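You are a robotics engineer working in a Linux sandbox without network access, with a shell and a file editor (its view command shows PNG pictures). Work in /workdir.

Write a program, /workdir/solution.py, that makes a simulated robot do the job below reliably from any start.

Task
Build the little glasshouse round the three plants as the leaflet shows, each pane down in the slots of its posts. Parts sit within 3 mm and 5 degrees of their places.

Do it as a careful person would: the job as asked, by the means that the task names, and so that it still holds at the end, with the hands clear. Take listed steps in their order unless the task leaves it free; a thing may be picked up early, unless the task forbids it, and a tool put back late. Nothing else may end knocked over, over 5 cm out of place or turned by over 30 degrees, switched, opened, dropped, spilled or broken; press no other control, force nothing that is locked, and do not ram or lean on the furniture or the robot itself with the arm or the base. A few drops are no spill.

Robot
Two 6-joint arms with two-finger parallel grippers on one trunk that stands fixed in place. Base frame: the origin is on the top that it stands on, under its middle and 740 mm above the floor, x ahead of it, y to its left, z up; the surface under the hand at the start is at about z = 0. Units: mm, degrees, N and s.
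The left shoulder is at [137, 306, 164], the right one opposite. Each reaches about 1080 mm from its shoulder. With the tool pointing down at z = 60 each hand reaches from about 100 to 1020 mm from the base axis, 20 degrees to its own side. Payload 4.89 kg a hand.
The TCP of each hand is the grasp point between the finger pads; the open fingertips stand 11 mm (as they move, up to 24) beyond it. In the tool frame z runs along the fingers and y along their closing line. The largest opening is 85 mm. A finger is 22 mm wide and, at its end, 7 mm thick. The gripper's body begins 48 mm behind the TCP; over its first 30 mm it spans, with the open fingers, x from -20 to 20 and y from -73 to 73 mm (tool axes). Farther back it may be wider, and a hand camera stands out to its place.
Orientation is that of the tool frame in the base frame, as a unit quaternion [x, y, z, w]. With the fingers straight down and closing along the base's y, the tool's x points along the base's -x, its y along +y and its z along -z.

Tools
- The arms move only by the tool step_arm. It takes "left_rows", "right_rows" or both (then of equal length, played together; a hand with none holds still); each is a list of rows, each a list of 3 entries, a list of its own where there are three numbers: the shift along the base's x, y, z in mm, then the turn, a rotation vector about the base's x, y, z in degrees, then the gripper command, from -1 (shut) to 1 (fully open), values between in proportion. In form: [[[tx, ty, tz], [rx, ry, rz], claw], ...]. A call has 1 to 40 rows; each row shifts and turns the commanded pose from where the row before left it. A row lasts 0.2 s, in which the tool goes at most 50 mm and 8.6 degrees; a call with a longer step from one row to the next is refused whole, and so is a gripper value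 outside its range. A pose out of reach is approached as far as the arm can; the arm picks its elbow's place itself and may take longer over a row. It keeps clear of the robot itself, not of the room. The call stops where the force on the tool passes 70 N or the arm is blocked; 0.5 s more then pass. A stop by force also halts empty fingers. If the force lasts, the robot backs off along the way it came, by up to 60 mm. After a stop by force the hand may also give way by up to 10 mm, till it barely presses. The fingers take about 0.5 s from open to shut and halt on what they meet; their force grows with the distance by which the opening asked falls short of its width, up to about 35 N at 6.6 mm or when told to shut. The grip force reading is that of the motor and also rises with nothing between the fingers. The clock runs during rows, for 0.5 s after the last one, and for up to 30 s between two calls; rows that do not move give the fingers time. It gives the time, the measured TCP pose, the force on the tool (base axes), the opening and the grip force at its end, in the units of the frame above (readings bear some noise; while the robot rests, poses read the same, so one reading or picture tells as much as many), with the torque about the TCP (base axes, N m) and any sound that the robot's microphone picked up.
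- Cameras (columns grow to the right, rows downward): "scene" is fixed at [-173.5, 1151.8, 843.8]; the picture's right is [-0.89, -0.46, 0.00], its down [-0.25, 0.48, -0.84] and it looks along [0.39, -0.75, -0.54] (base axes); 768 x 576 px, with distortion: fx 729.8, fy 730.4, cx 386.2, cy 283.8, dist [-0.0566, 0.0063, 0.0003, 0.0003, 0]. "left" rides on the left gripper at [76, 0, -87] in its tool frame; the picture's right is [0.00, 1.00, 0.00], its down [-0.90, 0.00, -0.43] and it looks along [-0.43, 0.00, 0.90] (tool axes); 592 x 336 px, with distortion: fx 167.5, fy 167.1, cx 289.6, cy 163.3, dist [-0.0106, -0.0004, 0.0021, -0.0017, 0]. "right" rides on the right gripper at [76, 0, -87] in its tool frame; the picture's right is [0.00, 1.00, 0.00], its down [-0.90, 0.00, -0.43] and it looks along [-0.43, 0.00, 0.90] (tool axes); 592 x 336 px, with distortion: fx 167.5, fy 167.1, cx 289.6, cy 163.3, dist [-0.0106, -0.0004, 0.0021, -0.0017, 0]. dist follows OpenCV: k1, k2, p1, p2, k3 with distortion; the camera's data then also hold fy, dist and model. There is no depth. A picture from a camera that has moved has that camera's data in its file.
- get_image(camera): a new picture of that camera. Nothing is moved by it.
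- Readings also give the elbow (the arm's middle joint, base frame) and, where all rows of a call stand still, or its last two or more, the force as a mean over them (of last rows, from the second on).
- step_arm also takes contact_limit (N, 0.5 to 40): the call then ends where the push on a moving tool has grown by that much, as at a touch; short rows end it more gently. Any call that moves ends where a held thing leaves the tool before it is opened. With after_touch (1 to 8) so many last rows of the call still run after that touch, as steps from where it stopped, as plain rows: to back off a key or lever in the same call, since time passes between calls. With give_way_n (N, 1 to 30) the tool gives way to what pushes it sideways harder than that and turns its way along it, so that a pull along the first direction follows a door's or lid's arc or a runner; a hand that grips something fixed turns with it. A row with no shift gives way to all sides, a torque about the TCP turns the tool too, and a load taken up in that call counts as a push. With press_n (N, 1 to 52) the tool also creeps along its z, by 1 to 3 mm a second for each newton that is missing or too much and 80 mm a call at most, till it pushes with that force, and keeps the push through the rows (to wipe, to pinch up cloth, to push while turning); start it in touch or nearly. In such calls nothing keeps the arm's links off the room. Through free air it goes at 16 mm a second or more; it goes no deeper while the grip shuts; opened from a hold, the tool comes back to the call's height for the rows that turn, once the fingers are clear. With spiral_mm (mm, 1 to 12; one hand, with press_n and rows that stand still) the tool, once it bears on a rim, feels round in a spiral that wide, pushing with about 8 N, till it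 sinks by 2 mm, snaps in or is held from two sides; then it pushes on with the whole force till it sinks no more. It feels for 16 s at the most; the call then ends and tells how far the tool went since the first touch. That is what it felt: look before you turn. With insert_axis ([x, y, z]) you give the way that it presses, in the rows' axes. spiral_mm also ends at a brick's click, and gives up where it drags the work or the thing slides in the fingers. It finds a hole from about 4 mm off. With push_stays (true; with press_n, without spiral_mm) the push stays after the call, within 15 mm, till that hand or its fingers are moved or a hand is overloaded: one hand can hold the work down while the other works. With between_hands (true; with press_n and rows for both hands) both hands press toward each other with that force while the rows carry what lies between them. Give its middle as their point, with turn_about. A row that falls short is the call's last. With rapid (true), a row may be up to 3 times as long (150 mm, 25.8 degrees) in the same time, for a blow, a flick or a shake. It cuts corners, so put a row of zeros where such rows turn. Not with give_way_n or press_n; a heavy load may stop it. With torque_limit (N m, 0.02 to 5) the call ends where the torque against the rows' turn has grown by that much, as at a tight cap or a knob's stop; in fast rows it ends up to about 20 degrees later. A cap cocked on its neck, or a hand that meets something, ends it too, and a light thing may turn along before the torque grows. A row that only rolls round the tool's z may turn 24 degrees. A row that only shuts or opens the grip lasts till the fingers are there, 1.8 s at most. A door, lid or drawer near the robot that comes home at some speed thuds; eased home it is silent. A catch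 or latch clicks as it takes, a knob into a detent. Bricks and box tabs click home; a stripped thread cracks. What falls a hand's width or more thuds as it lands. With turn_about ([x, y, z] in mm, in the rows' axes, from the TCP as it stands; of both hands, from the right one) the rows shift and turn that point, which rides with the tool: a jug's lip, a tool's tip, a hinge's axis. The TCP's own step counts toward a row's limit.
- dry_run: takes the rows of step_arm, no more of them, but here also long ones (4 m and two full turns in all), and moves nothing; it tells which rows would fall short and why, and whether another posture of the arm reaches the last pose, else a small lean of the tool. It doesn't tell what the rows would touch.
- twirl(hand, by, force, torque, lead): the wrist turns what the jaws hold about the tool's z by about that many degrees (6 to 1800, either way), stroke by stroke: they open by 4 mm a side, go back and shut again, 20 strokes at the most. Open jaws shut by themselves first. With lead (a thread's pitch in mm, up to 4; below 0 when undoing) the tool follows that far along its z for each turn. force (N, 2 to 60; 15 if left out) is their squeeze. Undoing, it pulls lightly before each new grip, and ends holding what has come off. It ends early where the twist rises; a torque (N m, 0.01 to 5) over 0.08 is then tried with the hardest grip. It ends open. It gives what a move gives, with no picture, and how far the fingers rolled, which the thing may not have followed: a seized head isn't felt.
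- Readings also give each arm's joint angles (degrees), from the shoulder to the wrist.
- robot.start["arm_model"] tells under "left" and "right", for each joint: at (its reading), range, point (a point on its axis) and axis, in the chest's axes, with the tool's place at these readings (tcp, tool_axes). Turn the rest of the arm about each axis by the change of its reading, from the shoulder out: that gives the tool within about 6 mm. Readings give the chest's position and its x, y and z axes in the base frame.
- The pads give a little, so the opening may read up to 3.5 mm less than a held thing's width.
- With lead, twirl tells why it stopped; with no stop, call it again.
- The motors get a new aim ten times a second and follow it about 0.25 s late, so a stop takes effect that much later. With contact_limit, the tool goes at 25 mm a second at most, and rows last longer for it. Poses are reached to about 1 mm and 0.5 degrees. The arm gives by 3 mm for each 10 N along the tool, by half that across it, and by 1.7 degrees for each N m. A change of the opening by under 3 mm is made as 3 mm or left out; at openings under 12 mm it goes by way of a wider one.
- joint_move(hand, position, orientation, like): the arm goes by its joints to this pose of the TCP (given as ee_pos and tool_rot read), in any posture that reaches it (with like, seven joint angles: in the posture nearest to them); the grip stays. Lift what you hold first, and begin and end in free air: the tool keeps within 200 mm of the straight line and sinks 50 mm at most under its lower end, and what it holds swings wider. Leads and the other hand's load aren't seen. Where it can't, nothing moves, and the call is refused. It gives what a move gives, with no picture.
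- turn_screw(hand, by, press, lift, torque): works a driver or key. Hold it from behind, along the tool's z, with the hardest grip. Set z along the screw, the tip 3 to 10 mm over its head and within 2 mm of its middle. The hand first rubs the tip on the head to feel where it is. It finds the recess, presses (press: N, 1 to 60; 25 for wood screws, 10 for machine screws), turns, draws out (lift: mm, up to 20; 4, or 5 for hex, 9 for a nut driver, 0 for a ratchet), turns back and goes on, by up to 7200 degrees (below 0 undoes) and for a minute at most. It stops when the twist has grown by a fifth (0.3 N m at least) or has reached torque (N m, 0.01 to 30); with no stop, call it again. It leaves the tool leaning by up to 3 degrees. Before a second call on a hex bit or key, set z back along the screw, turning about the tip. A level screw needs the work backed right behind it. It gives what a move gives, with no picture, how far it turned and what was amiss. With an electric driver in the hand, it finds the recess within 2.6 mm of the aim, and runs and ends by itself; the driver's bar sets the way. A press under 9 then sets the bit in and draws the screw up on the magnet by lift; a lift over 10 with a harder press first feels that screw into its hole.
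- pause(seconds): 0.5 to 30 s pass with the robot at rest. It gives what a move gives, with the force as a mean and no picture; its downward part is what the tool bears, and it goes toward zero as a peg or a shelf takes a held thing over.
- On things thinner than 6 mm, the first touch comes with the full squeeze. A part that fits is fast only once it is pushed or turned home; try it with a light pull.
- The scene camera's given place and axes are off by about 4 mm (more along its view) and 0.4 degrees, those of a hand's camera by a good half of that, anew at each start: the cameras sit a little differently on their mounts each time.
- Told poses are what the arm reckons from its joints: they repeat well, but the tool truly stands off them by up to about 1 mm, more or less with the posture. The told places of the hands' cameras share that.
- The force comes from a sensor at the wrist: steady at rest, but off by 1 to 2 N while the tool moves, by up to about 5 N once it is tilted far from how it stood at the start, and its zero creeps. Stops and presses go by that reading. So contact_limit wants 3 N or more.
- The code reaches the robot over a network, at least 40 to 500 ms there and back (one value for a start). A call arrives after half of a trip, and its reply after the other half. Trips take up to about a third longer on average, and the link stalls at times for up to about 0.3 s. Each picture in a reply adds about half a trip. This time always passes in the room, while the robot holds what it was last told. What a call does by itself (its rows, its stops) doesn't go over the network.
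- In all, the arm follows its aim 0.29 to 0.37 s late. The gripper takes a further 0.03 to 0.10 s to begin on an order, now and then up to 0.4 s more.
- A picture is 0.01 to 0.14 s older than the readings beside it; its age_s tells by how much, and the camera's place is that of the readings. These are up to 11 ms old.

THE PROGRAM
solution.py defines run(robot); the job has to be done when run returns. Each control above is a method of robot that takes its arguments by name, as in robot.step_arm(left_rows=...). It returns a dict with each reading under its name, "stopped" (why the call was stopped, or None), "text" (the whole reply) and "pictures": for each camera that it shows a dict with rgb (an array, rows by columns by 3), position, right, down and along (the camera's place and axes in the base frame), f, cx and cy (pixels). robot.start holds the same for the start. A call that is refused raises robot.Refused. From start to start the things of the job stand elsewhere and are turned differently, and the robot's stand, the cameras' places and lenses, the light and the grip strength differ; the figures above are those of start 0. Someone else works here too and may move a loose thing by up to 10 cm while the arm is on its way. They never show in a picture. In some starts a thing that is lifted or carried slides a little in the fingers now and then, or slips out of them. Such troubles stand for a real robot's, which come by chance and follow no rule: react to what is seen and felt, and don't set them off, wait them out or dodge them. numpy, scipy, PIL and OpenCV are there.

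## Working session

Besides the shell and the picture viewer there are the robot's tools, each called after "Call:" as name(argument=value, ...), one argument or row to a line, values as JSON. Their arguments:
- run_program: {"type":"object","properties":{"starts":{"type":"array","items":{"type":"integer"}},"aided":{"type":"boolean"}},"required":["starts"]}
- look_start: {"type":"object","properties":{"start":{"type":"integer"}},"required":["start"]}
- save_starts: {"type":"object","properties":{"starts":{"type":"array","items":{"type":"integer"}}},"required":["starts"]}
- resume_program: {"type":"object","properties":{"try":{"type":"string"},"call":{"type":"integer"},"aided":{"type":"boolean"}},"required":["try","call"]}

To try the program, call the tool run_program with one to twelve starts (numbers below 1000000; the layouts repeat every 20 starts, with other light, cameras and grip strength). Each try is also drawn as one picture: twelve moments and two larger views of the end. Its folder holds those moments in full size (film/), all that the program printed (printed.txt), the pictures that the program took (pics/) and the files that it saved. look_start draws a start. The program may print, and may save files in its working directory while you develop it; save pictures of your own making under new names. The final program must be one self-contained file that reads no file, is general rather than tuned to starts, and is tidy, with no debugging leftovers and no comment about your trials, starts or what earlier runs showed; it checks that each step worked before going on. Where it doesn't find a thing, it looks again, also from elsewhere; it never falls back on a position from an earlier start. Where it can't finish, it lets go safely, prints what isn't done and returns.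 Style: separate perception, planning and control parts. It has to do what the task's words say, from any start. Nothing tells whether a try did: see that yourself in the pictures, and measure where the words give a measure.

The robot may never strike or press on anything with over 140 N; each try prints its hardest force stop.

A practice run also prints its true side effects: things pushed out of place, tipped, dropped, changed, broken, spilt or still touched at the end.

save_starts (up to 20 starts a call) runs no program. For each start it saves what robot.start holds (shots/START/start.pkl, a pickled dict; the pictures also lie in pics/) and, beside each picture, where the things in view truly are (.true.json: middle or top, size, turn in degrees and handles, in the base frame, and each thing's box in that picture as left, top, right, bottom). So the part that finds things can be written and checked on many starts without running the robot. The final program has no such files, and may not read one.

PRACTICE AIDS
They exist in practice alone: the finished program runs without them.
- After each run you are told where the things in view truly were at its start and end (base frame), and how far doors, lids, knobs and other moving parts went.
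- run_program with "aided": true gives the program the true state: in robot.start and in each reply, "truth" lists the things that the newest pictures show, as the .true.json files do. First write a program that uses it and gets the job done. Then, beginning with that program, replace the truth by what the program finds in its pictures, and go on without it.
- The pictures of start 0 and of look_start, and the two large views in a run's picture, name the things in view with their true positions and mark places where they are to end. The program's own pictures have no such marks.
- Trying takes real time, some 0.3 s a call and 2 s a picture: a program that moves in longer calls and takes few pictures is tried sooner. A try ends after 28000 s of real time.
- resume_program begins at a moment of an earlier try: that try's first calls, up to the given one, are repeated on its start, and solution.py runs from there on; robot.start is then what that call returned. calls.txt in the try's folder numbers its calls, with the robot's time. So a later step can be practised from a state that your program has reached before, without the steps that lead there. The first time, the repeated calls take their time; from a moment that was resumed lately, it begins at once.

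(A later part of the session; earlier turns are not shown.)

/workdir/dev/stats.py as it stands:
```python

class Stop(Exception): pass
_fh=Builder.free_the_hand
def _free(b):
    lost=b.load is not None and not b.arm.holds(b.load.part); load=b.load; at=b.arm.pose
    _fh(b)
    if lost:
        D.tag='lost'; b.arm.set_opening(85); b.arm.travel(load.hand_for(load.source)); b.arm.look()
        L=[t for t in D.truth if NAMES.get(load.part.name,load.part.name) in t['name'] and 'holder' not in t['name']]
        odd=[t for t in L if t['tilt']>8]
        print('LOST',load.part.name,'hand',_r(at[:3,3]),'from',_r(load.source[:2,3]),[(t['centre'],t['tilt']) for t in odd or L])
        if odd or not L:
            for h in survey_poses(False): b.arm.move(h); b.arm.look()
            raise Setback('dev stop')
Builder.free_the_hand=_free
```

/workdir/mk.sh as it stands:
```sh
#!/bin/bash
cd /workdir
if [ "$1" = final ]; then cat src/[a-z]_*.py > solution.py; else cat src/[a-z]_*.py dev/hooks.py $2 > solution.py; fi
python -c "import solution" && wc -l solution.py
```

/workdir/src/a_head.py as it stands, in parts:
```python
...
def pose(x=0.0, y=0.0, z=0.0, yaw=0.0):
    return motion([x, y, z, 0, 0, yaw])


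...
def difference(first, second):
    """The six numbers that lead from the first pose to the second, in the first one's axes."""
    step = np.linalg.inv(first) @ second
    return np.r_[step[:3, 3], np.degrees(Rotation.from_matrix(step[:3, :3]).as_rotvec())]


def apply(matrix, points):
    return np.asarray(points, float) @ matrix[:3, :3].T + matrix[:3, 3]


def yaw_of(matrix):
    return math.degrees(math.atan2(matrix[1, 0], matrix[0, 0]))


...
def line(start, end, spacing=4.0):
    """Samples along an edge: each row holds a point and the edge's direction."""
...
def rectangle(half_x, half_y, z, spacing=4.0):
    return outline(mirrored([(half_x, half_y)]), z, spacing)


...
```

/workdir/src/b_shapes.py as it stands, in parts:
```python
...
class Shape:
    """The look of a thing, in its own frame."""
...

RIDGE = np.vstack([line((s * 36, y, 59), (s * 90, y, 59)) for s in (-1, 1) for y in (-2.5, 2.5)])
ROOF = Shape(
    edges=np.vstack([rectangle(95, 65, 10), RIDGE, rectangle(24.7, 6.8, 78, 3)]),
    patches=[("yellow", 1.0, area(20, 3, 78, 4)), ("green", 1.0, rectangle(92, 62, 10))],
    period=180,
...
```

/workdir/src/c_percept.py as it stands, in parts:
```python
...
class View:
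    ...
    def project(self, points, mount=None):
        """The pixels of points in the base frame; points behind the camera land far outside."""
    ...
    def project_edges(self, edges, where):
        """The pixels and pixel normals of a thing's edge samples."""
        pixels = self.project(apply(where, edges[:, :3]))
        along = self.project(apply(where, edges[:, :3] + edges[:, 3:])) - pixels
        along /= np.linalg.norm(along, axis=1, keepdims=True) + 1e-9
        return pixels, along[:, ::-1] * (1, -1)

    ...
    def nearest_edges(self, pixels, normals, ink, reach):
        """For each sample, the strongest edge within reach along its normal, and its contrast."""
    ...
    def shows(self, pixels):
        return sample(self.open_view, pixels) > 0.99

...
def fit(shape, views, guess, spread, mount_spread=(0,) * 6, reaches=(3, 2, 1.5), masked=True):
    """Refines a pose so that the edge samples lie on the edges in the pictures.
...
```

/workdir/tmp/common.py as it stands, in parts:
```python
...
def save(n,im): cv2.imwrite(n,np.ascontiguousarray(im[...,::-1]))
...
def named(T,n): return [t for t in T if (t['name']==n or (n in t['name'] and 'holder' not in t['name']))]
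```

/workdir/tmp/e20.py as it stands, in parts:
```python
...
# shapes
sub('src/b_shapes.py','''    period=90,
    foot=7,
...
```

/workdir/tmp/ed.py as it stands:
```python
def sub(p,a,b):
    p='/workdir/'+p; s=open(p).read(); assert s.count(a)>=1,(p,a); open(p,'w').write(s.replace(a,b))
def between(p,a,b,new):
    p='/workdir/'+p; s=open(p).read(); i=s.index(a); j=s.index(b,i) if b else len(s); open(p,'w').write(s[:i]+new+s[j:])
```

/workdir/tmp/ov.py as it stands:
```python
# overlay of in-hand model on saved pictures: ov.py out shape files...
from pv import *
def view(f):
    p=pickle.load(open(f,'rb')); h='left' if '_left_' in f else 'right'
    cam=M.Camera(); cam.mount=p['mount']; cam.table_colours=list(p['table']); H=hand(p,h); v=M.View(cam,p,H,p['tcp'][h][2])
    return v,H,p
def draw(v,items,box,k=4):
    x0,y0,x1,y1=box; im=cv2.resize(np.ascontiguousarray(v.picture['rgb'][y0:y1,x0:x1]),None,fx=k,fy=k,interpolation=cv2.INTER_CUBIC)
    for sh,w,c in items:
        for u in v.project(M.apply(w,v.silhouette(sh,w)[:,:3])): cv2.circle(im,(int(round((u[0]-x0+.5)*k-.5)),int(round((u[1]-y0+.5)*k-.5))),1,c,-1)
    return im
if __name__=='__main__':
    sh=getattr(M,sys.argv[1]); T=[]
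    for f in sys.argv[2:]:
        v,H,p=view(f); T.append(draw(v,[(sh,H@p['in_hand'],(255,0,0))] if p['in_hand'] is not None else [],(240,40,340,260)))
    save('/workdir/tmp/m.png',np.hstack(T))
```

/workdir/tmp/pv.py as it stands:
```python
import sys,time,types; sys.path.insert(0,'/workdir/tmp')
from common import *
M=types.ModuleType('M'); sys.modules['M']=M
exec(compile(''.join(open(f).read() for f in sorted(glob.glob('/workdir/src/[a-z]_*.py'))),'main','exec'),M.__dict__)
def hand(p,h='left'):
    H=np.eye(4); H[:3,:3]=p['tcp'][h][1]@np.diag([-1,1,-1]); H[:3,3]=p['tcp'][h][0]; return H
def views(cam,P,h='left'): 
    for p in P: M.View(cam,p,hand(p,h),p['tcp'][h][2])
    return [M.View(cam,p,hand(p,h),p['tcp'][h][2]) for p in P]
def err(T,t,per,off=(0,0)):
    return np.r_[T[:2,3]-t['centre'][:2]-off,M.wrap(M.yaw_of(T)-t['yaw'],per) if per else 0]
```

```bash
cd /workdir/tmp && cat > t11.py <<'EOF'
from ov import *
from scipy.optimize import least_squares
def roof(q):
    hx,hy,z,rz_,ry,ax,ay,az=q
    R=np.vstack([M.line((s*36,y,rz_),(s*90,y,rz_)) for s in(-1,1) for y in(-ry,ry)])
    def rect(a,b,z,n1,n2):
        return np.vstack([np.array([[x,s*b,z,1,0,0] for x in np.linspace(-a,a,n1)[1:-1] for s in(-1,1)]),np.array([[s*a,y,z,0,1,0] for y in np.linspace(-b,b,n2)[1:-1] for s in(-1,1)])])
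    return np.vstack([rect(hx,hy,z,48,33),R,rect(ax,ay,az,17,6)])
q0=np.array([95,65,10,59,2.5,24.7,6.8,78.])
D=[]
for f in sorted(glob.glob('/workdir/runs/01[1234]_start*/x*_12*.pkl')):
    if 'survey' in f: continue
    v,H,p=view(f); t=named(p['truth'],'roof')
    if not t or t[0]['tilt']>0: continue
    t=t[0]; w=M.pose(*t['centre'][:2],t['foot_top_z'][0],t['yaw'])
    w,_,ag=M.fit(M.ROOF,[v],w,(1,1,0,0,0,1)); 
    if ag>0.4: D.append((f,v,w,t))
print(len(D))
q=q0.copy()
for it in range(3):
    S=[]
    for f,v,w,t in D:
        e=roof(q); px,n=v.project_edges(e,w); sh=v.shows(px); tg,c=v.nearest_edges(px,n,None,2); ok=sh&(c>0.03); S.append((ok,tg,n))
    def res(x):
        r=[]
        for i,((f,v,w,t),(ok,tg,n)) in enumerate(zip(D,S)):
            d=x[8+3*i:11+3*i]; W=M.pose(*t['centre'][:2],t['foot_top_z'][0],M.yaw_of(w))@M.pose(d[0],d[1],0,d[2])
            r.append((((v.project(M.apply(W,roof(x[:8])[:,:3]))-tg)*n).sum(1))[ok]); r.append(d[:2]*5)
        return np.concatenate(r+[(x[:8]-q0)*0.3])
    x=least_squares(res,np.r_[q,np.zeros(3*len(D))],loss='soft_l1',f_scale=0.5,max_nfev=8).x; q=x[:8]; print(np.round(q,1))
S2=M.Shape(roof(q),[],180)
for f,v,w,t in D:
    W=M.pose(*t['centre'][:2],t['foot_top_z'][0],t['yaw']); o=[]
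    for sh in (M.ROOF,S2):
        w2,_,ag=M.fit(sh,[v],W,(2,2,5,0,0,2)); o+=[np.round(M.difference(W,w2)[:3],1),round(float(ag),2)]
    print(f[14:45],*o)
T=[draw(v,[(S2,w,(255,0,0))],(120,0,460,240),2) for f,v,w,t in D if '014' in f]
save('m.png',np.vstack([np.hstack(T[1:3]),np.hstack(T[3:5])]))
EOF
python t11.py
```

```text
38
[94.6 64.8 12.4 58.6  2.9 24.5  6.6 78.2]
[94.6 64.7 12.6 58.5  2.9 24.5  6.6 78.2]
[94.7 64.7 12.7 58.5  2.9 24.5  6.6 78.1]
013_start20/x072_left_12sight.p [0.4 0.5 1.4] 0.85 [0.1 0.6 0.3] 0.91
013_start20/x073_left_12sight.p [0.3 0.7 0.6] 0.86 [ 0.2  0.7 -0.7] 0.89
013_start20/x074_left_12grip.pk [0.5 1.  1.8] 0.8 [ 0.2  1.  -0.3] 0.91
013_start20/x075_left_12held.pk [0.3 0.  2.2] 0.77 [-0.  -0.   0.1] 0.81
013_start20/x076_left_12held.pk [0.6 0.2 2. ] 0.74 [ 0.2  0.2 -0.1] 0.8
013_start20/x077_left_12done.pk [-0.7 -0.2  1.2] 0.6 [-1.2 -0.1  0.1] 0.62
013_start20/x078_left_12done.pk [-0.4  0.1  1.2] 0.62 [-0.8  0.1 -0.2] 0.61
013_start20/x079_left_12done.pk [ 0.  -0.1  0.4] 0.64 [-0.2 -0.1 -1.2] 0.7
013_start20/x080_left_12done.pk [-0.4 -0.3  1.5] 0.65 [-0.2 -0.4 -0.2] 0.63
013_start23/x083_left_12sight.p [ 0.  -0.4  2. ] 0.85 [-0.2 -0.3  0.9] 0.9
013_start23/x084_left_12sight.p [-0.2 -0.2  1.1] 0.86 [-0.4 -0.1 -0.4] 0.94
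013_start23/x085_left_12grip.pk [ 0.1 -0.1  1.7] 0.84 [-0.3 -0.1 -0.4] 0.92
013_start23/x086_left_12held.pk [-0.3 -0.4  2.1] 0.78 [-0.4 -0.4  0.3] 0.86
013_start23/x087_left_12held.pk [-1.1  0.   1.3] 0.79 [-0.9 -0.  -0.4] 0.78
013_start23/x088_left_12done.pk [0.4 0.3 1.1] 0.7 [ 0.3  0.3 -0.5] 0.71
013_start23/x089_left_12done.pk [0.5 0.2 0.8] 0.66 [ 0.4  0.2 -0.7] 0.71
013_start24/x077_left_12sight.p [ 1.6 -0.6  3.4] 0.8 [ 1.3 -0.6  2.1] 0.82
013_start24/x078_left_12sight.p [ 1.2 -0.4  1.8] 0.83 [ 0.9 -0.4  0.3] 0.86
013_start24/x079_left_12grip.pk [1.2 0.2 2.2] 0.74 [1.  0.2 0.3] 0.82
013_start24/x080_left_12held.pk [-0.  -0.5  2.2] 0.73 [-0.  -0.4  0.7] 0.79
013_start24/x082_left_12done.pk [0.2 0.1 1.5] 0.66 [-0.3  0.1 -0.1] 0.65
013_start24/x083_left_12done.pk [0.5 0.1 2.1] 0.55 [ 0.3 -0.1  0.3] 0.6
013_start24/x084_left_12done.pk [-0.2  0.   1.5] 0.73 [-0.4  0.1 -0. ] 0.72
013_start24/x085_left_12done.pk [-1.3 -1.8  4.8] 0.49 [-1.5 -1.7  3.2] 0.57
013_start24/x086_left_12done.pk [-0.6  0.1  1.6] 0.78 [-0.7  0.1  0.1] 0.75
013_start24/x087_left_12done.pk [-1.9 -4.6  6.5] 0.6 [-1.9 -4.1  5. ] 0.65
013_start24/x094_left_12sight.p [ 1.9 -2.2 -1.3] 0.6 [ 1.  -0.3 -1.7] 0.73
013_start24/x101_left_12sight.p [-0.3  0.4 -2.1] 0.76 [ 0.1  0.2 -0.6] 0.75
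013_start24/x108_left_12sight.p [ 1.9 -1.9  0. ] 0.5 [ 1.1 -0.2 -1.1] 0.63
013_start24/x115_left_12sight.p [-0.7  0.3 -2.1] 0.79 [-0.2  0.2 -0.3] 0.8
013_start24/x122_left_12sight.p [ 1.8 -2.  -0.8] 0.58 [ 0.9 -0.4 -1.3] 0.8
013_start24/x129_left_12sight.p [-0.2  0.7 -2.5] 0.78 [ 0.2  0.5 -0.7] 0.76
013_start24/x136_left_12sight.p [ 1.9 -1.6 -0. ] 0.53 [ 1.6 -0.3 -1.6] 0.61
014_start24/x068_left_12sight.p [ 1.9 -0.4  2.9] 0.76 [ 1.7 -0.3  1.8] 0.77
014_start24/x069_left_12sight.p [ 1.2 -0.1  1.9] 0.83 [ 1.  -0.   0.4] 0.88
014_start24/x070_left_12grip.pk [1.2 0.3 2. ] 0.74 [1.  0.3 0.1] 0.84
014_start24/x071_left_12held.pk [0.6 0.6 1.8] 0.78 [0.6 0.7 0.1] 0.81
014_start24/x072_left_12done.pk [-1.4  0.4  2.6] 0.62 [-1.3  0.4  1.1] 0.64
```

View /workdir/tmp/m.png

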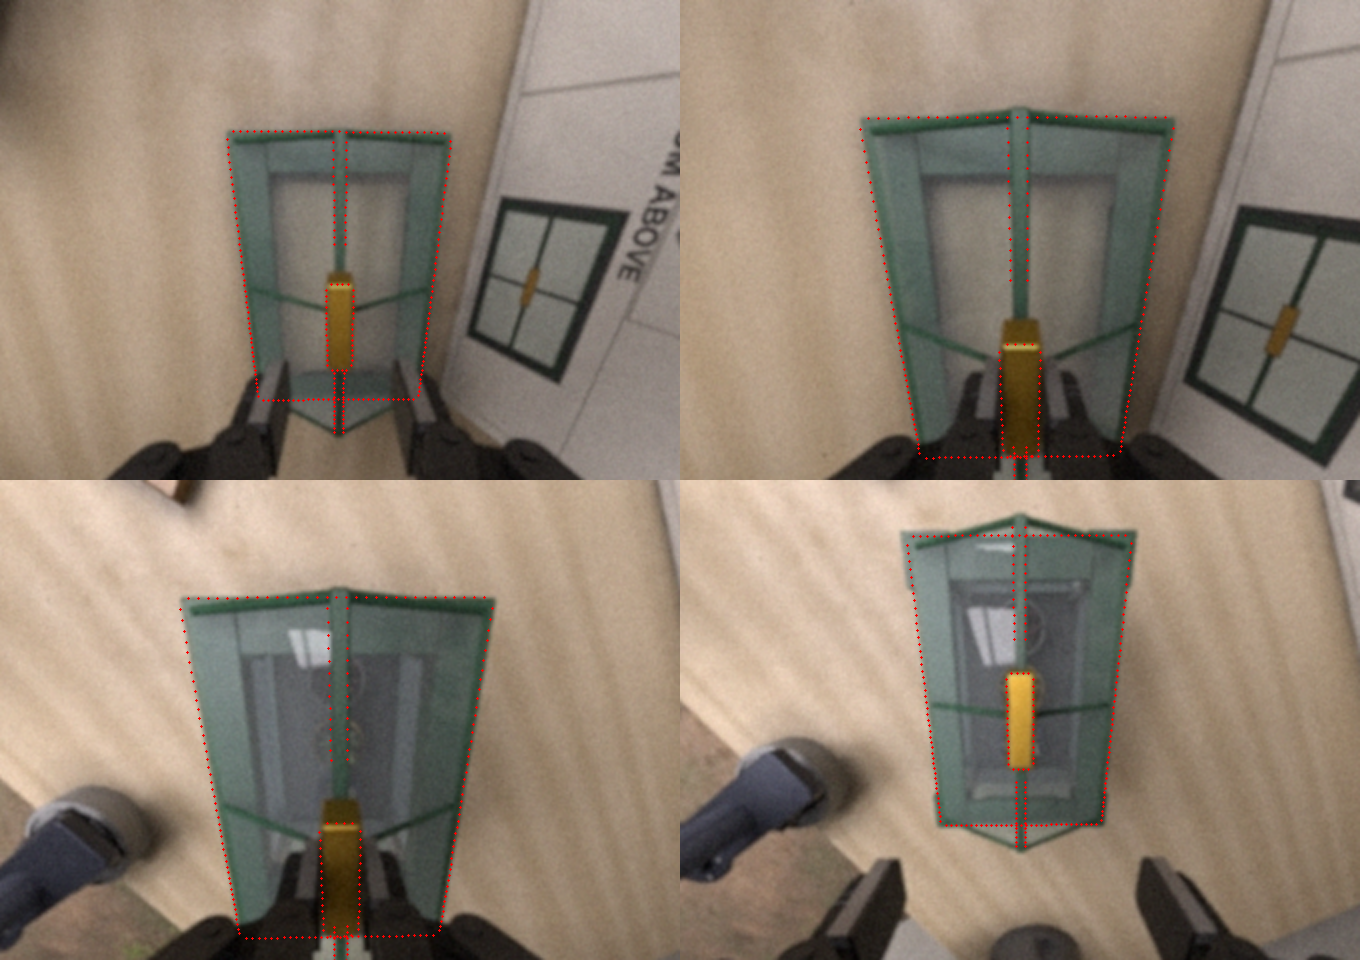

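```bash
cd /workdir && cat > tmp/e22.py <<'EOF'
from ed import *
sub('src/b_shapes.py','line((s * 36, y, 59), (s * 90, y, 59)) for s in (-1, 1) for y in (-2.5, 2.5)','line((s * 36, y, 58.5), (s * 90, y, 58.5)) for s in (-1, 1) for y in (-3, 3)')
sub('src/b_shapes.py','rectangle(95, 65, 10), RIDGE, rectangle(24.7, 6.8, 78, 3)','rectangle(94.7, 64.7, 12.7), RIDGE, rectangle(24.5, 6.6, 78, 3)')
sub('src/b_shapes.py','rectangle(92, 62, 10)','rectangle(92, 62, 12.7)')
EOF
cd tmp && python e22.py && cd .. && ./mk.sh dev dev/stats.py; df -h /workdir | tail -1; du -sh runs
```

```text
1286 solution.py
/dev/vda        252G  2.9G   79G   4% /
1.4G	runs
```

Call:
run_program(
  starts=[48,49,50,51,52,53,54,55,56,57,58,59],
  aided=true,
)

```text
start 48: the program ran to its end; ended at 637 s after 423 calls; force stops 0; side effects: none; picture: runs/015_start48/film.png
truly, at the start (base frame, mm): slate plinth middle [273.0, 70.0, 12.0], turned -98.0 degrees; small maroon houseleek middle [491.0, -48.0, 31.0], turned 5.0 degrees; small spiky haworthia middle [446.0, 73.0, 33.0], turned -163.0 degrees; small red-tipped echeveria middle [416.0, -9.0, 29.0], turned -78.0 degrees; corner post middle [494.0, 395.0, 70.0], turned -83.0 degrees; corner post middle [500.0, 345.0, 70.0], turned -83.0 degrees; corner post middle [506.0, 295.0, 70.0], turned -83.0 degrees; corner post middle [512.0, 246.0, 70.0], turned -83.0 degrees; long pane middle [371.0, 317.0, 56.0], turned -79.0 degrees; long pane middle [332.0, 309.0, 56.0], turned -79.0 degrees; short pane middle [293.0, 301.0, 56.0], turned -79.0 degrees; short pane middle [253.0, 294.0, 56.0], turned -79.0 degrees; eaves frame middle [132.0, -197.0, 8.0], turned -57.0 degrees; gabled roof middle [428.0, -205.0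, 39.0], turned -70.0 degrees; glasshouse leaflet middle [636.0, -30.0, 133.0], turned -90.0 degrees; corner post holder middle [503.0, 320.0, 11.0], turned -83.0 degrees
truly, at the end (base frame, mm): slate plinth middle [273.0, 70.0, 12.0], turned -98.0 degrees; small maroon houseleek middle [280.0, 121.0, 37.0], turned 77.0 degrees; small spiky haworthia middle [272.0, 69.0, 39.0], turned 169.0 degrees; small red-tipped echeveria middle [264.0, 18.0, 35.0], turned -80.0 degrees; corner post middle [339.0, 146.0, 69.0], turned -99.0 degrees; corner post middle [231.0, 162.0, 69.0], turned -9.0 degrees; corner post middle [206.0, -7.0, 69.0], turned -8.0 degrees; corner post middle [315.0, -22.0, 69.0], turned -98.0 degrees; long pane middle [327.0, 62.0, 74.0], turned -98.0 degrees; long pane middle [218.0, 78.0, 74.0], turned -98.0 degrees; short pane middle [284.0, 154.0, 74.0], turned -8.0 degrees; short pane middle [260.0, -15.0, 74.0], turned -8.0 degrees; eaves frame middle [272.0, 70.0, 132.0], turned -98.0 degrees; gabled roof middle [273.0, 71.0, 172.0], turned -98.0 degrees; pane holder middle [312.0, 305.0, 11.0], turned -79.0 degrees; glasshouse leaflet middle [636.0, -30.0, 133.0], turned -90.0 degrees
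The glasshouse is built.

start 49: the program ran to its end; ended at 697 s after 447 calls; force stops 0; side effects: none; picture: runs/015_start49/film.png
truly, at the start (base frame, mm): slate plinth middle [252.0, -41.0, 12.0], turned -90.0 degrees; small maroon houseleek middle [429.0, -118.0, 31.0], turned 23.0 degrees; small spiky haworthia middle [466.0, -50.0, 33.0], turned 178.0 degrees; small red-tipped echeveria middle [495.0, 243.0, 29.0], turned 102.0 degrees; corner post middle [379.0, 199.0, 70.0], turned -75.0 degrees; corner post middle [392.0, 151.0, 70.0], turned -75.0 degrees; corner post middle [405.0, 103.0, 70.0], turned -75.0 degrees; corner post middle [418.0, 55.0, 70.0], turned -75.0 degrees; long pane middle [305.0, 213.0, 56.0], turned -87.0 degrees; long pane middle [266.0, 211.0, 56.0], turned -87.0 degrees; short pane middle [226.0, 209.0, 56.0], turned -87.0 degrees; short pane middle [186.0, 207.0, 56.0], turned -87.0 degrees; eaves frame middle [228.0, -273.0, 8.0], turned 79.0 degrees; gabled roof middle [445.0, -306.0, 39.0], turned -86.0 degrees; glasshouse leaflet middle [636.0, -130.0, 133.0], turned -90.0 degrees; potted yellow-green haworthia middle [682.0, 280.0, 39.0], turned -81.0 degrees
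truly, at the end (base frame, mm): slate plinth middle [252.0, -41.0, 12.0], turned -90.0 degrees; small maroon houseleek middle [252.0, 11.0, 37.0], turned 109.0 degrees; small spiky haworthia middle [252.0, -41.0, 39.0], turned 78.0 degrees; small red-tipped echeveria middle [252.0, -93.0, 35.0], turned 32.0 degrees; corner post middle [197.0, -125.0, 69.0], turned -90.0 degrees; corner post middle [197.0, 44.0, 69.0], turned 0.0 degrees; corner post middle [307.0, -126.0, 69.0], turned 1.0 degrees; corner post middle [307.0, 44.0, 69.0], turned -90.0 degrees; long pane middle [197.0, -40.0, 74.0], turned -90.0 degrees; long pane middle [307.0, -41.0, 74.0], turned -90.0 degrees; short pane middle [252.0, -125.0, 74.0], turned 0.0 degrees; short pane middle [252.0, 45.0, 74.0], turned 0.0 degrees; eaves frame middle [252.0, -40.0, 132.0], turned -90.0 degrees; gabled roof middle [252.0, -41.0, 172.0], turned -90.0 degrees; corner post holder middle [399.0, 127.0, 11.0], turned -75.0 degrees; pane holder middle [266.0, 210.0, 11.0], turned -88.0 degrees
Setback: the white pot has been moved.
Setback: the short pane has been moved.
The glasshouse is built.

start 50: the program ran to its end; ended at 1212 s after 848 calls; force stops 0; side effects: none; picture: runs/015_start50/film.png
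truly, at the start (base frame, mm): slate plinth middle [231.0, 15.0, 12.0], turned -172.0 degrees; small maroon houseleek middle [489.0, -89.0, 31.0], turned -58.0 degrees; small spiky haworthia middle [393.0, 139.0, 33.0], turned 12.0 degrees; small red-tipped echeveria middle [391.0, -47.0, 29.0], turned -173.0 degrees; corner post middle [549.0, 343.0, 70.0], turned -97.0 degrees; corner post middle [543.0, 293.0, 70.0], turned -97.0 degrees; corner post middle [537.0, 243.0, 70.0], turned -97.0 degrees; corner post middle [531.0, 194.0, 70.0], turned -97.0 degrees; long pane middle [402.0, 281.0, 56.0], turned -97.0 degrees; long pane middle [363.0, 286.0, 56.0], turned -97.0 degrees; short pane middle [323.0, 291.0, 56.0], turned -97.0 degrees; short pane middle [283.0, 296.0, 56.0], turned -97.0 degrees; eaves frame middle [221.0, -213.0, 8.0], turned 104.0 degrees; gabled roof middle [491.0, -254.0, 39.0], turned -92.0 degrees; glasshouse leaflet middle [682.0, -84.0, 133.0], turned -89.0 degrees; corner post holder middle [540.0, 268.0, 11.0], turned -97.0 degrees
truly, at the end (base frame, mm): slate plinth middle [231.0, 15.0, 12.0], turned -172.0 degrees; small maroon houseleek middle [282.0, 22.0, 37.0], turned -2.0 degrees; small spiky haworthia middle [231.0, 14.0, 39.0], turned -73.0 degrees; small red-tipped echeveria middle [179.0, 6.0, 35.0], turned -160.0 degrees; corner post middle [323.0, -28.0, 69.0], turned -172.0 degrees; corner post middle [176.0, -113.0, 29.0], turned 11.0 degrees; corner post middle [139.0, 57.0, 69.0], turned -82.0 degrees; corner post middle [335.0, 141.0, 23.0], turned 98.0 degrees; long pane middle [231.0, 140.0, 24.0], turned -164.0 degrees; long pane middle [376.0, 283.0, 24.0], turned -97.0 degrees; short pane middle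 [322.0, 292.0, 55.0], turned -97.0 degrees; short pane middle [285.0, 296.0, 56.0], turned -97.0 degrees; eaves frame middle [222.0, -214.0, 8.0], turned 104.0 degrees; gabled roof middle [491.0, -254.0, 39.0], turned -92.0 degrees; pane holder middle [345.0, 288.0, 11.0], turned -97.0 degrees; corner post holder middle [539.0, 265.0, 11.0], turned -98.0 degrees
Setback: the white pot does not go into its seat.
Setback: the corner post has been moved.
Setback: the corner post has been moved.
Setback: the long pane does not sit in its place.
Setback: the long pane does not go into its seat.
Setback: the long pane does not sit in its place.
Setback: the long pane has been moved.
Setback: the long pane met nothing at its place.
Setback: the long pane has been moved.
Setback: the long pane has been moved.
Setback: the long pane has been moved.
Stopped, because there were too many setbacks.
Not done: long pane, long pane, short pane, short pane, eaves frame, roof.

start 51: the program ran to its end; ended at 667 s after 438 calls; force stops 0; side effects: none; picture: runs/015_start51/film.png
truly, at the start (base frame, mm): slate plinth middle [348.0, 7.0, 12.0], turned -95.0 degrees; small maroon houseleek middle [494.0, -130.0, 31.0], turned -90.0 degrees; small spiky haworthia middle [197.0, 52.0, 33.0], turned 34.0 degrees; small red-tipped echeveria middle [477.0, -47.0, 29.0], turned 75.0 degrees; corner post middle [545.0, 354.0, 70.0], turned -97.0 degrees; corner post middle [539.0, 304.0, 70.0], turned -97.0 degrees; corner post middle [533.0, 255.0, 70.0], turned -97.0 degrees; corner post middle [527.0, 205.0, 70.0], turned -97.0 degrees; long pane middle [359.0, 281.0, 56.0], turned -77.0 degrees; long pane middle [320.0, 273.0, 56.0], turned -77.0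 degrees; short pane middle [281.0, 264.0, 56.0], turned -77.0 degrees; short pane middle [242.0, 255.0, 56.0], turned -77.0 degrees; eaves frame middle [269.0, -279.0, 8.0], turned -29.0 degrees; gabled roof middle [496.0, -284.0, 39.0], turned -88.0 degrees; glasshouse leaflet middle [686.0, -80.0, 133.0], turned -90.0 degrees; corner post holder middle [536.0, 279.0, 11.0], turned -97.0 degrees
truly, at the end (base frame, mm): slate plinth middle [348.0, 7.0, 12.0], turned -95.0 degrees; small maroon houseleek middle [353.0, 59.0, 37.0], turned 65.0 degrees; small spiky haworthia middle [348.0, 7.0, 39.0], turned -51.0 degrees; small red-tipped echeveria middle [344.0, -45.0, 35.0], turned -10.0 degrees; corner post middle [410.0, 87.0, 69.0], turned -95.0 degrees; corner post middle [395.0, -83.0, 69.0], turned 175.0 degrees; corner post middle [285.0, -72.0, 69.0], turned 175.0 degrees; corner post middle [301.0, 97.0, 69.0], turned -6.0 degrees; long pane middle [292.0, 13.0, 74.0], turned -95.0 degrees; long pane middle [402.0, 2.0, 74.0], turned -95.0 degrees; short pane middle [356.0, 91.0, 74.0], turned -5.0 degrees; short pane middle [341.0, -77.0, 74.0], turned -6.0 degrees; eaves frame middle [348.0, 7.0, 132.0], turned -95.0 degrees; gabled roof middle [348.0, 7.0, 172.0], turned -95.0 degrees; glasshouse leaflet middle [686.0, -80.0, 133.0], turned -90.0 degrees; pane holder middle [315.0, 272.0, 11.0], turned -77.0 degrees
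Setback: the roof has been moved.
The glasshouse is built.

start 52: the program ran to its end; ended at 830 s after 513 calls; force stops 0; side effects: none; picture: runs/015_start52/film.png
truly, at the start (base frame, mm): slate plinth middle [280.0, -1.0, 12.0], turned 172.0 degrees; small maroon houseleek middle [545.0, -112.0, 31.0], turned -7.0 degrees; small spiky haworthia middle [455.0, 56.0, 33.0], turned 112.0 degrees; small red-tipped echeveria middle [540.0, -2.0, 29.0], turned 8.0 degrees; corner post middle [422.0, 314.0, 70.0], turned -71.0 degrees; corner post middle [438.0, 267.0, 70.0], turned -71.0 degrees; corner post middle [455.0, 220.0, 70.0], turned -71.0 degrees; corner post middle [471.0, 172.0, 70.0], turned -71.0 degrees; long pane middle [304.0, 215.0, 56.0], turned -82.0 degrees; long pane middle [265.0, 210.0, 56.0], turned -82.0 degrees; short pane middle [225.0, 205.0, 56.0], turned -82.0 degrees; short pane middle [185.0, 199.0, 56.0], turned -82.0 degrees; eaves frame middle [127.0, -233.0, 8.0], turned -174.0 degrees; gabled roof middle [478.0, -310.0, 39.0], turned -94.0 degrees; potted yellow-green haworthia middle [732.0, 330.0, 39.0], turned -81.0 degrees; glasshouse leaflet middle [686.0, -80.0, 133.0], turned -90.0 degrees
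truly, at the end (base frame, mm): slate plinth middle [278.0, 0.0, 12.0], turned 172.0 degrees; small maroon houseleek middle [328.0, -7.0, 37.0], turned -16.0 degrees; small spiky haworthia middle [276.0, 1.0, 39.0], turned 124.0 degrees; small red-tipped echeveria middle [225.0, 7.0, 35.0], turned 2.0 degrees; corner post middle [354.0, -65.0, 69.0], turned 173.0 degrees; corner post middle [186.0, -43.0, 69.0], turned -97.0 degrees; corner post middle [369.0, 44.0, 69.0], turned -97.0 degrees; corner post middle [201.0, 66.0, 69.0], turned -98.0 degrees; long pane middle [286.0, 54.0, 74.0], turned -8.0 degrees; long pane middle [271.0, -54.0, 74.0], turned -8.0 degrees; short pane middle [193.0, 11.0, 74.0], turned -98.0 degrees; short pane middle [362.0, -11.0, 74.0], turned -97.0 degrees; eaves frame middle [278.0, 0.0, 132.0], turned 173.0 degrees; gabled roof middle [285.0, -1.0, 176.0], turned -9.0 degrees; pane holder middle [246.0, 208.0, 11.0], turned -83.0 degrees; corner post holder middle [447.0, 244.0, 11.0], turned -70.0 degrees
The glasshouse is built.

start 53: the program ran to its end; ended at 652 s after 430 calls; force stops 0; side effects: none; picture: runs/015_start53/film.png
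truly, at the start (base frame, mm): slate plinth middle [352.0, 7.0, 12.0], turned 79.0 degrees; small maroon houseleek middle [533.0, -73.0, 31.0], turned 73.0 degrees; small spiky haworthia middle [132.0, 100.0, 33.0], turned -90.0 degrees; small red-tipped echeveria middle [528.0, 7.0, 29.0], turned -107.0 degrees; corner post middle [492.0, 235.0, 70.0], turned -89.0 degrees; corner post middle [494.0, 185.0, 70.0], turned -89.0 degrees; corner post middle [495.0, 135.0, 70.0], turned -89.0 degrees; corner post middle [496.0, 85.0, 70.0], turned -89.0 degrees; long pane middle [435.0, 267.0, 56.0], turned -89.0 degrees; long pane middle [395.0, 267.0, 56.0], turned -89.0 degrees; short pane middle [355.0, 266.0, 56.0], turned -89.0 degrees; short pane middle [315.0, 266.0, 56.0], turned -89.0 degrees; eaves frame middle [260.0, -277.0, 8.0], turned 150.0 degrees; gabled roof middle [494.0, -256.0, 39.0], turned -86.0 degrees; glasshouse leaflet middle [686.0, -80.0, 133.0], turned -90.0 degrees; potted yellow-green haworthia middle [732.0, 330.0, 39.0], turned -81.0 degrees
truly, at the end (base frame, mm): slate plinth middle [352.0, 7.0, 12.0], turned 79.0 degrees; small maroon houseleek middle [342.0, -44.0, 37.0], turned 62.0 degrees; small spiky haworthia middle [351.0, 7.0, 39.0], turned -142.0 degrees; small red-tipped echeveria middle [363.0, 58.0, 35.0], turned 62.0 degrees; corner post middle [423.0, 79.0, 69.0], turned -101.0 degrees; corner post middle [389.0, -87.0, 69.0], turned -11.0 degrees; corner post middle [281.0, -65.0, 69.0], turned -101.0 degrees; corner post middle [315.0, 101.0, 69.0], turned -11.0 degrees; long pane middle [405.0, -4.0, 74.0], turned -101.0 degrees; long pane middle [298.0, 18.0, 74.0], turned -101.0 degrees; short pane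 middle [335.0, -77.0, 74.0], turned -12.0 degrees; short pane middle [370.0, 90.0, 74.0], turned -11.0 degrees; eaves frame middle [352.0, 7.0, 132.0], turned 79.0 degrees; gabled roof middle [352.0, 6.0, 172.0], turned -101.0 degrees; corner post holder middle [494.0, 161.0, 11.0], turned -89.0 degrees; glasshouse leaflet middle [686.0, -80.0, 133.0], turned -90.0 degrees
Setback: the corner post has been moved.
The glasshouse is built.

start 54: the program ran to its end; ended at 711 s after 415 calls; force stops 0; side effects: none; picture: runs/015_start54/film.png
truly, at the start (base frame, mm): slate plinth middle [320.0, 113.0, 12.0], turned 85.0 degrees; small maroon houseleek middle [533.0, 15.0, 31.0], turned -3.0 degrees; small spiky haworthia middle [486.0, 195.0, 33.0], turned -118.0 degrees; small red-tipped echeveria middle [497.0, 111.0, 29.0], turned 68.0 degrees; corner post middle [519.0, 472.0, 70.0], turned -103.0 degrees; corner post middle [508.0, 423.0, 70.0], turned -103.0 degrees; corner post middle [497.0, 375.0, 70.0], turned -103.0 degrees; corner post middle [485.0, 326.0, 70.0], turned -103.0 degrees; long pane middle [339.0, 408.0, 56.0], turned -63.0 degrees; long pane middle [303.0, 389.0, 56.0], turned -63.0 degrees; short pane middle [268.0, 371.0, 56.0], turned -63.0 degrees; short pane middle [232.0, 353.0, 56.0], turned -63.0 degrees; eaves frame middle [245.0, -172.0, 8.0], turned -154.0 degrees; gabled roof middle [459.0, -139.0, 39.0], turned -92.0 degrees; glasshouse leaflet middle [686.0, 20.0, 133.0], turned -90.0 degrees; corner post holder middle [502.0, 399.0, 11.0], turned -103.0 degrees
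truly, at the end (base frame, mm): slate plinth middle [320.0, 113.0, 12.0], turned 85.0 degrees; small maroon houseleek middle [316.0, 62.0, 37.0], turned -8.0 degrees; small spiky haworthia middle [320.0, 114.0, 39.0], turned 54.0 degrees; small red-tipped echeveria middle [324.0, 166.0, 35.0], turned -10.0 degrees; corner post middle [258.0, 33.0, 69.0], turned -94.0 degrees; corner post middle [272.0, 202.0, 69.0], turned 176.0 degrees; corner post middle [368.0, 24.0, 69.0], turned 175.0 degrees; corner post middle [381.0, 193.0, 69.0], turned 176.0 degrees; long pane middle [266.0, 118.0, 74.0], turned -95.0 degrees; long pane middle [375.0, 109.0, 74.0], turned -94.0 degrees; short pane middle [312.0, 29.0, 74.0], turned -4.0 degrees; short pane middle [327.0, 198.0, 74.0], turned -5.0 degrees; eaves frame middle [245.0, -172.0, 8.0], turned -154.0 degrees; gabled roof middle [459.0, -139.0, 39.0], turned -92.0 degrees
Setback: the right arm was stopped: stopped in row 12 (right hand): the arm was blocked (forearm on something outside); the commanded pose is now the measured one.
Setback: the right arm was stopped: stopped in row 3 (right hand): the arm was blocked (forearm on something outside); the commanded pose is now the measured one.
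Setback: the right arm was stopped: stopped in row 3 (right hand): the arm was blocked (forearm on something outside); the commanded pose is now the measured one.
Setback: the right arm was stopped: stopped in row 3 (right hand): the arm was blocked (forearm on something outside); the commanded pose is now the measured one.
Setback: the right arm was stopped: stopped in row 3 (right hand): the arm was blocked (forearm on something outside); the commanded pose is now the measured one.
Setback: the right arm was stopped: stopped in row 3 (right hand): the arm was blocked (forearm on something outside); the commanded pose is now the measured one.
Setback: the right arm was stopped: stopped in row 3 (right hand): the arm was blocked (forearm on something outside); the commanded pose is now the measured one.
Setback: the right arm was stopped: stopped in row 3 (right hand): the arm was blocked (forearm on something outside); the commanded pose is now the measured one.
Stopped, because there were too many setbacks.
Not done: eaves frame, roof.

start 55: the program ran to its end; ended at 162 s after 89 calls; force stops 0; side effects: case plant1 on the floor; picture: runs/015_start55/film.png
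truly, at the start (base frame, mm): slate plinth middle [238.0, 92.0, 12.0], turned 61.0 degrees; small maroon houseleek middle [402.0, 174.0, 31.0], turned -29.0 degrees; small spiky haworthia middle [591.0, 355.0, 33.0], turned -179.0 degrees; small red-tipped echeveria middle [452.0, 94.0, 29.0], turned -170.0 degrees; corner post middle [497.0, 425.0, 70.0], turned -90.0 degrees; corner post middle [497.0, 375.0, 70.0], turned -90.0 degrees; corner post middle [497.0, 325.0, 70.0], turned -90.0 degrees; corner post middle [497.0, 275.0, 70.0], turned -90.0 degrees; long pane middle [433.0, 367.0, 56.0], turned -98.0 degrees; long pane middle [394.0, 372.0, 56.0], turned -98.0 degrees; short pane middle [354.0, 377.0, 56.0], turned -98.0 degrees; short pane middle [314.0, 383.0, 56.0], turned -98.0 degrees; eaves frame middle [203.0, -238.0, 8.0], turned -147.0 degrees; gabled roof middle [502.0, -195.0, 39.0], turned -92.0 degrees; glasshouse leaflet middle [685.0, 25.0, 133.0], turned -90.0 degrees; pane holder middle [372.0, 375.0, 11.0], turned -98.0 degrees
truly, at the end (base frame, mm): slate plinth middle [238.0, 92.0, 12.0], turned 61.0 degrees; small maroon houseleek middle [213.0, 47.0, 37.0], turned -128.0 degrees; small red-tipped echeveria middle [452.0, 94.0, 29.0], turned -170.0 degrees; corner post middle [497.0, 425.0, 70.0], turned -90.0 degrees; corner post middle [497.0, 375.0, 70.0], turned -90.0 degrees; corner post middle [497.0, 325.0, 70.0], turned -90.0 degrees; corner post middle [497.0, 275.0, 70.0], turned -90.0 degrees; long pane middle [433.0, 367.0, 56.0], turned -98.0 degrees; long pane middle [394.0, 372.0, 56.0], turned -98.0 degrees; short pane middle [354.0, 377.0, 56.0], turned -98.0 degrees; short pane middle [314.0, 383.0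, 56.0], turned -98.0 degrees; eaves frame middle [203.0, -238.0, 8.0], turned -147.0 degrees; gabled roof middle [502.0, -195.0, 39.0], turned -92.0 degrees; glasshouse leaflet middle [685.0, 25.0, 133.0], turned -90.0 degrees; corner post holder middle [497.0, 350.0, 11.0], turned -90.0 degrees
Setback: the left arm was stopped: stopped in row 11 (left hand): the held thing left the tool; the commanded pose is now the measured one.
LOST yellow pot hand [474.4, 293.6, 265.1] from [591.3, 355.9] [([1129.0, 522.0, -719.0], 82)]
Stopped, because dev stop.
Not done: yellow pot, blue pot, corner post, corner post, corner post, corner post, long pane, long pane, short pane, short pane, eaves frame, roof.

start 56: the program ran to its end; ended at 770 s after 466 calls; force stops 0; side effects: none; picture: runs/015_start56/film.png
truly, at the start (base frame, mm): slate plinth middle [193.0, 52.0, 12.0], turned 80.0 degrees; small maroon houseleek middle [406.0, 153.0, 31.0], turned -65.0 degrees; small spiky haworthia middle [399.0, 28.0, 33.0], turned -163.0 degrees; small red-tipped echeveria middle [576.0, 271.0, 29.0], turned -52.0 degrees; corner post middle [385.0, 377.0, 70.0], turned -87.0 degrees; corner post middle [388.0, 327.0, 70.0], turned -87.0 degrees; corner post middle [391.0, 277.0, 70.0], turned -87.0 degrees; corner post middle [393.0, 227.0, 70.0], turned -87.0 degrees; long pane middle [319.0, 315.0, 56.0], turned -93.0 degrees; long pane middle [279.0, 317.0, 56.0], turned -93.0 degrees; short pane middle [239.0, 318.0, 56.0], turned -93.0 degrees; short pane middle [199.0, 320.0, 56.0], turned -93.0 degrees; eaves frame middle [195.0, -234.0, 8.0], turned 60.0 degrees; gabled roof middle [447.0, -186.0, 39.0], turned -94.0 degrees; potted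 ball-shaped echeveria middle [667.0, 475.0, 42.0], turned -88.0 degrees; potted olive haworthia middle [682.0, 570.0, 41.0], turned -95.0 degrees
truly, at the end (base frame, mm): slate plinth middle [193.0, 52.0, 12.0], turned 80.0 degrees; small maroon houseleek middle [184.0, 1.0, 37.0], turned 105.0 degrees; small spiky haworthia middle [193.0, 52.0, 39.0], turned 136.0 degrees; small red-tipped echeveria middle [202.0, 102.0, 35.0], turned -83.0 degrees; corner post middle [124.0, -22.0, 69.0], turned -100.0 degrees; corner post middle [154.0, 145.0, 69.0], turned 170.0 degrees; corner post middle [232.0, -42.0, 69.0], turned -12.0 degrees; corner post middle [262.0, 125.0, 69.0], turned -101.0 degrees; long pane middle [139.0, 61.0, 74.0], turned 80.0 degrees; long pane middle [248.0, 42.0, 74.0], turned 80.0 degrees; short pane middle [207.0, 136.0, 74.0], turned 170.0 degrees; short pane middle [178.0, -32.0, 74.0], turned 170.0 degrees; eaves frame middle [193.0, 51.0, 132.0], turned 80.0 degrees; gabled roof middle [193.0, 51.0, 172.0], turned -100.0 degrees; pane holder middle [260.0, 317.0, 11.0], turned -93.0 degrees
The glasshouse is built.

start 57: the program ran to its end; ended at 688 s after 461 calls; force stops 0; side effects: none; picture: runs/015_start57/film.png
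truly, at the start (base frame, mm): slate plinth middle [316.0, -69.0, 12.0], turned 82.0 degrees; small maroon houseleek middle [530.0, -118.0, 31.0], turned 12.0 degrees; small spiky haworthia middle [453.0, 115.0, 33.0], turned 156.0 degrees; small red-tipped echeveria middle [591.0, 257.0, 29.0], turned -150.0 degrees; corner post middle [487.0, 346.0, 70.0], turned -95.0 degrees; corner post middle [483.0, 296.0, 70.0], turned -95.0 degrees; corner post middle [478.0, 246.0, 70.0], turned -95.0 degrees; corner post middle [474.0, 196.0, 70.0], turned -95.0 degrees; long pane middle [303.0, 225.0, 56.0], turned -59.0 degrees; long pane middle [269.0, 204.0, 56.0], turned -59.0 degrees; short pane middle [234.0, 183.0, 56.0], turned -59.0 degrees; short pane middle [200.0, 162.0, 56.0], turned -59.0 degrees; eaves frame middle [302.0, -321.0, 8.0], turned -104.0 degrees; gabled roof middle [502.0, -290.0, 39.0], turned -88.0 degrees; glasshouse leaflet middle [686.0, -80.0, 133.0], turned -90.0 degrees; potted ball-shaped echeveria middle [717.0, 425.0, 42.0], turned -88.0 degrees
truly, at the end (base frame, mm): slate plinth middle [316.0, -69.0, 12.0], turned 82.0 degrees; small maroon houseleek middle [309.0, -121.0, 37.0], turned -116.0 degrees; small spiky haworthia middle [315.0, -70.0, 39.0], turned -21.0 degrees; small red-tipped echeveria middle [323.0, -18.0, 35.0], turned -88.0 degrees; corner post middle [382.0, 7.0, 69.0], turned 172.0 degrees; corner post middle [249.0, -146.0, 69.0], turned -98.0 degrees; corner post middle [273.0, 23.0, 69.0], turned -8.0 degrees; corner post middle [359.0, -161.0, 69.0], turned -8.0 degrees; long pane middle [371.0, -76.0, 74.0], turned -98.0 degrees; long pane middle [261.0, -62.0, 74.0], turned -98.0 degrees; short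 pane middle [328.0, 15.0, 74.0], turned -8.0 degrees; short pane middle [304.0, -153.0, 74.0], turned -8.0 degrees; eaves frame middle [316.0, -69.0, 132.0], turned -98.0 degrees; gabled roof middle [316.0, -70.0, 172.0], turned -98.0 degrees; pane holder middle [252.0, 194.0, 11.0], turned -59.0 degrees; glasshouse leaflet middle [686.0, -80.0, 133.0], turned -90.0 degrees
The glasshouse is built.

start 58: the program ran to its end; ended at 741 s after 434 calls; force stops 0; side effects: none; picture: runs/015_start58/film.png
truly, at the start (base frame, mm): slate plinth middle [260.0, -123.0, 12.0], turned -33.0 degrees; small maroon houseleek middle [451.0, -78.0, 31.0], turned -6.0 degrees; small spiky haworthia middle [340.0, 394.0, 33.0], turned -148.0 degrees; small red-tipped echeveria middle [314.0, 52.0, 29.0], turned 70.0 degrees; corner post middle [517.0, 211.0, 70.0], turned -106.0 degrees; corner post middle [503.0, 163.0, 70.0], turned -106.0 degrees; corner post middle [490.0, 115.0, 70.0], turned -106.0 degrees; corner post middle [476.0, 67.0, 70.0], turned -106.0 degrees; long pane middle [331.0, 227.0, 56.0], turned -75.0 degrees; long pane middle [292.0, 217.0, 56.0], turned -75.0 degrees; short pane middle [253.0, 207.0, 56.0], turned -75.0 degrees; short pane middle [214.0, 197.0, 56.0], turned -75.0 degrees; eaves frame middle [255.0, -434.0, 8.0], turned 104.0 degrees; gabled roof middle [504.0, -284.0, 39.0], turned -88.0 degrees; glasshouse leaflet middle [686.0, -130.0, 133.0], turned -90.0 degrees; corner post holder middle [496.0, 139.0, 11.0], turned -106.0 degrees
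truly, at the end (base frame, mm): slate plinth middle [260.0, -123.0, 12.0], turned -33.0 degrees; small maroon houseleek middle [216.0, -95.0, 37.0], turned -40.0 degrees; small spiky haworthia middle [259.0, -124.0, 39.0], turned -102.0 degrees; small red-tipped echeveria middle [303.0, -152.0, 35.0], turned -34.0 degrees; corner post middle [220.0, -31.0, 69.0], turned 146.0 degrees; corner post middle [362.0, -124.0, 69.0], turned -123.0 degrees; corner post middle [301.0, -216.0, 69.0], turned -123.0 degrees; corner post middle [159.0, -122.0, 69.0], turned -124.0 degrees; long pane middle [230.0, -169.0, 74.0], turned -33.0 degrees; long pane middle [291.0, -78.0, 74.0], turned -33.0 degrees; short pane middle [331.0, -170.0, 74.0], turned -123.0 degrees; short pane middle [189.0, -77.0, 74.0], turned -123.0 degrees; eaves frame middle [260.0, -124.0, 132.0], turned 146.0 degrees; gabled roof middle [260.0, -125.0, 172.0], turned -33.0 degrees; glasshouse leaflet middle [686.0, -130.0, 133.0], turned -90.0 degrees
The glasshouse is built.

start 59: the program ran to its end; ended at 779 s after 477 calls; force stops 0; side effects: none; picture: runs/015_start59/film.png
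truly, at the start (base frame, mm): slate plinth middle [320.0, -44.0, 12.0], turned -92.0 degrees; small maroon houseleek middle [499.0, -104.0, 31.0], turned 141.0 degrees; small spiky haworthia middle [152.0, 208.0, 33.0], turned -130.0 degrees; small red-tipped echeveria middle [454.0, 15.0, 29.0], turned 169.0 degrees; corner post middle [555.0, 286.0, 70.0], turned -84.0 degrees; corner post middle [560.0, 236.0, 70.0], turned -84.0 degrees; corner post middle [566.0, 187.0, 70.0], turned -84.0 degrees; corner post middle [572.0, 137.0, 70.0], turned -84.0 degrees; long pane middle [428.0, 181.0, 56.0], turned -94.0 degrees; long pane middle [388.0, 184.0, 56.0], turned -94.0 degrees; short pane middle [348.0, 187.0, 56.0], turned -94.0 degrees; short pane middle [308.0, 190.0, 56.0], turned -94.0 degrees; eaves frame middle [234.0, -337.0, 8.0], turned 126.0 degrees; gabled roof middle [480.0, -310.0, 39.0], turned -94.0 degrees; glasshouse leaflet middle [686.0, -130.0, 133.0], turned -90.0 degrees; corner post holder middle [563.0, 211.0, 11.0], turned -84.0 degrees
truly, at the end (base frame, mm): slate plinth middle [320.0, -44.0, 12.0], turned -92.0 degrees; small maroon houseleek middle [322.0, 8.0, 37.0], turned -40.0 degrees; small spiky haworthia middle [321.0, -44.0, 39.0], turned -111.0 degrees; small red-tipped echeveria middle [319.0, -97.0, 35.0], turned -112.0 degrees; corner post middle [378.0, 39.0, 69.0], turned -91.0 degrees; corner post middle [263.0, -128.0, 69.0], turned 178.0 degrees; corner post middle [267.0, 42.0, 69.0], turned 179.0 degrees; corner post middle [373.0, -131.0, 69.0], turned 178.0 degrees; long pane middle [266.0, -43.0, 74.0], turned -91.0 degrees; long pane middle [376.0, -46.0, 74.0], turned -92.0 degrees; short pane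 middle [318.0, -130.0, 74.0], turned -2.0 degrees; short pane middle [321.0, 40.0, 74.0], turned 178.0 degrees; eaves frame middle [320.0, -45.0, 132.0], turned 89.0 degrees; gabled roof middle [321.0, -46.0, 172.0], turned -91.0 degrees; pane holder middle [368.0, 186.0, 11.0], turned -94.0 degrees; glasshouse leaflet middle [686.0, -130.0, 133.0], turned -90.0 degrees
Setback: the short pane has been moved.
The glasshouse is built.
```

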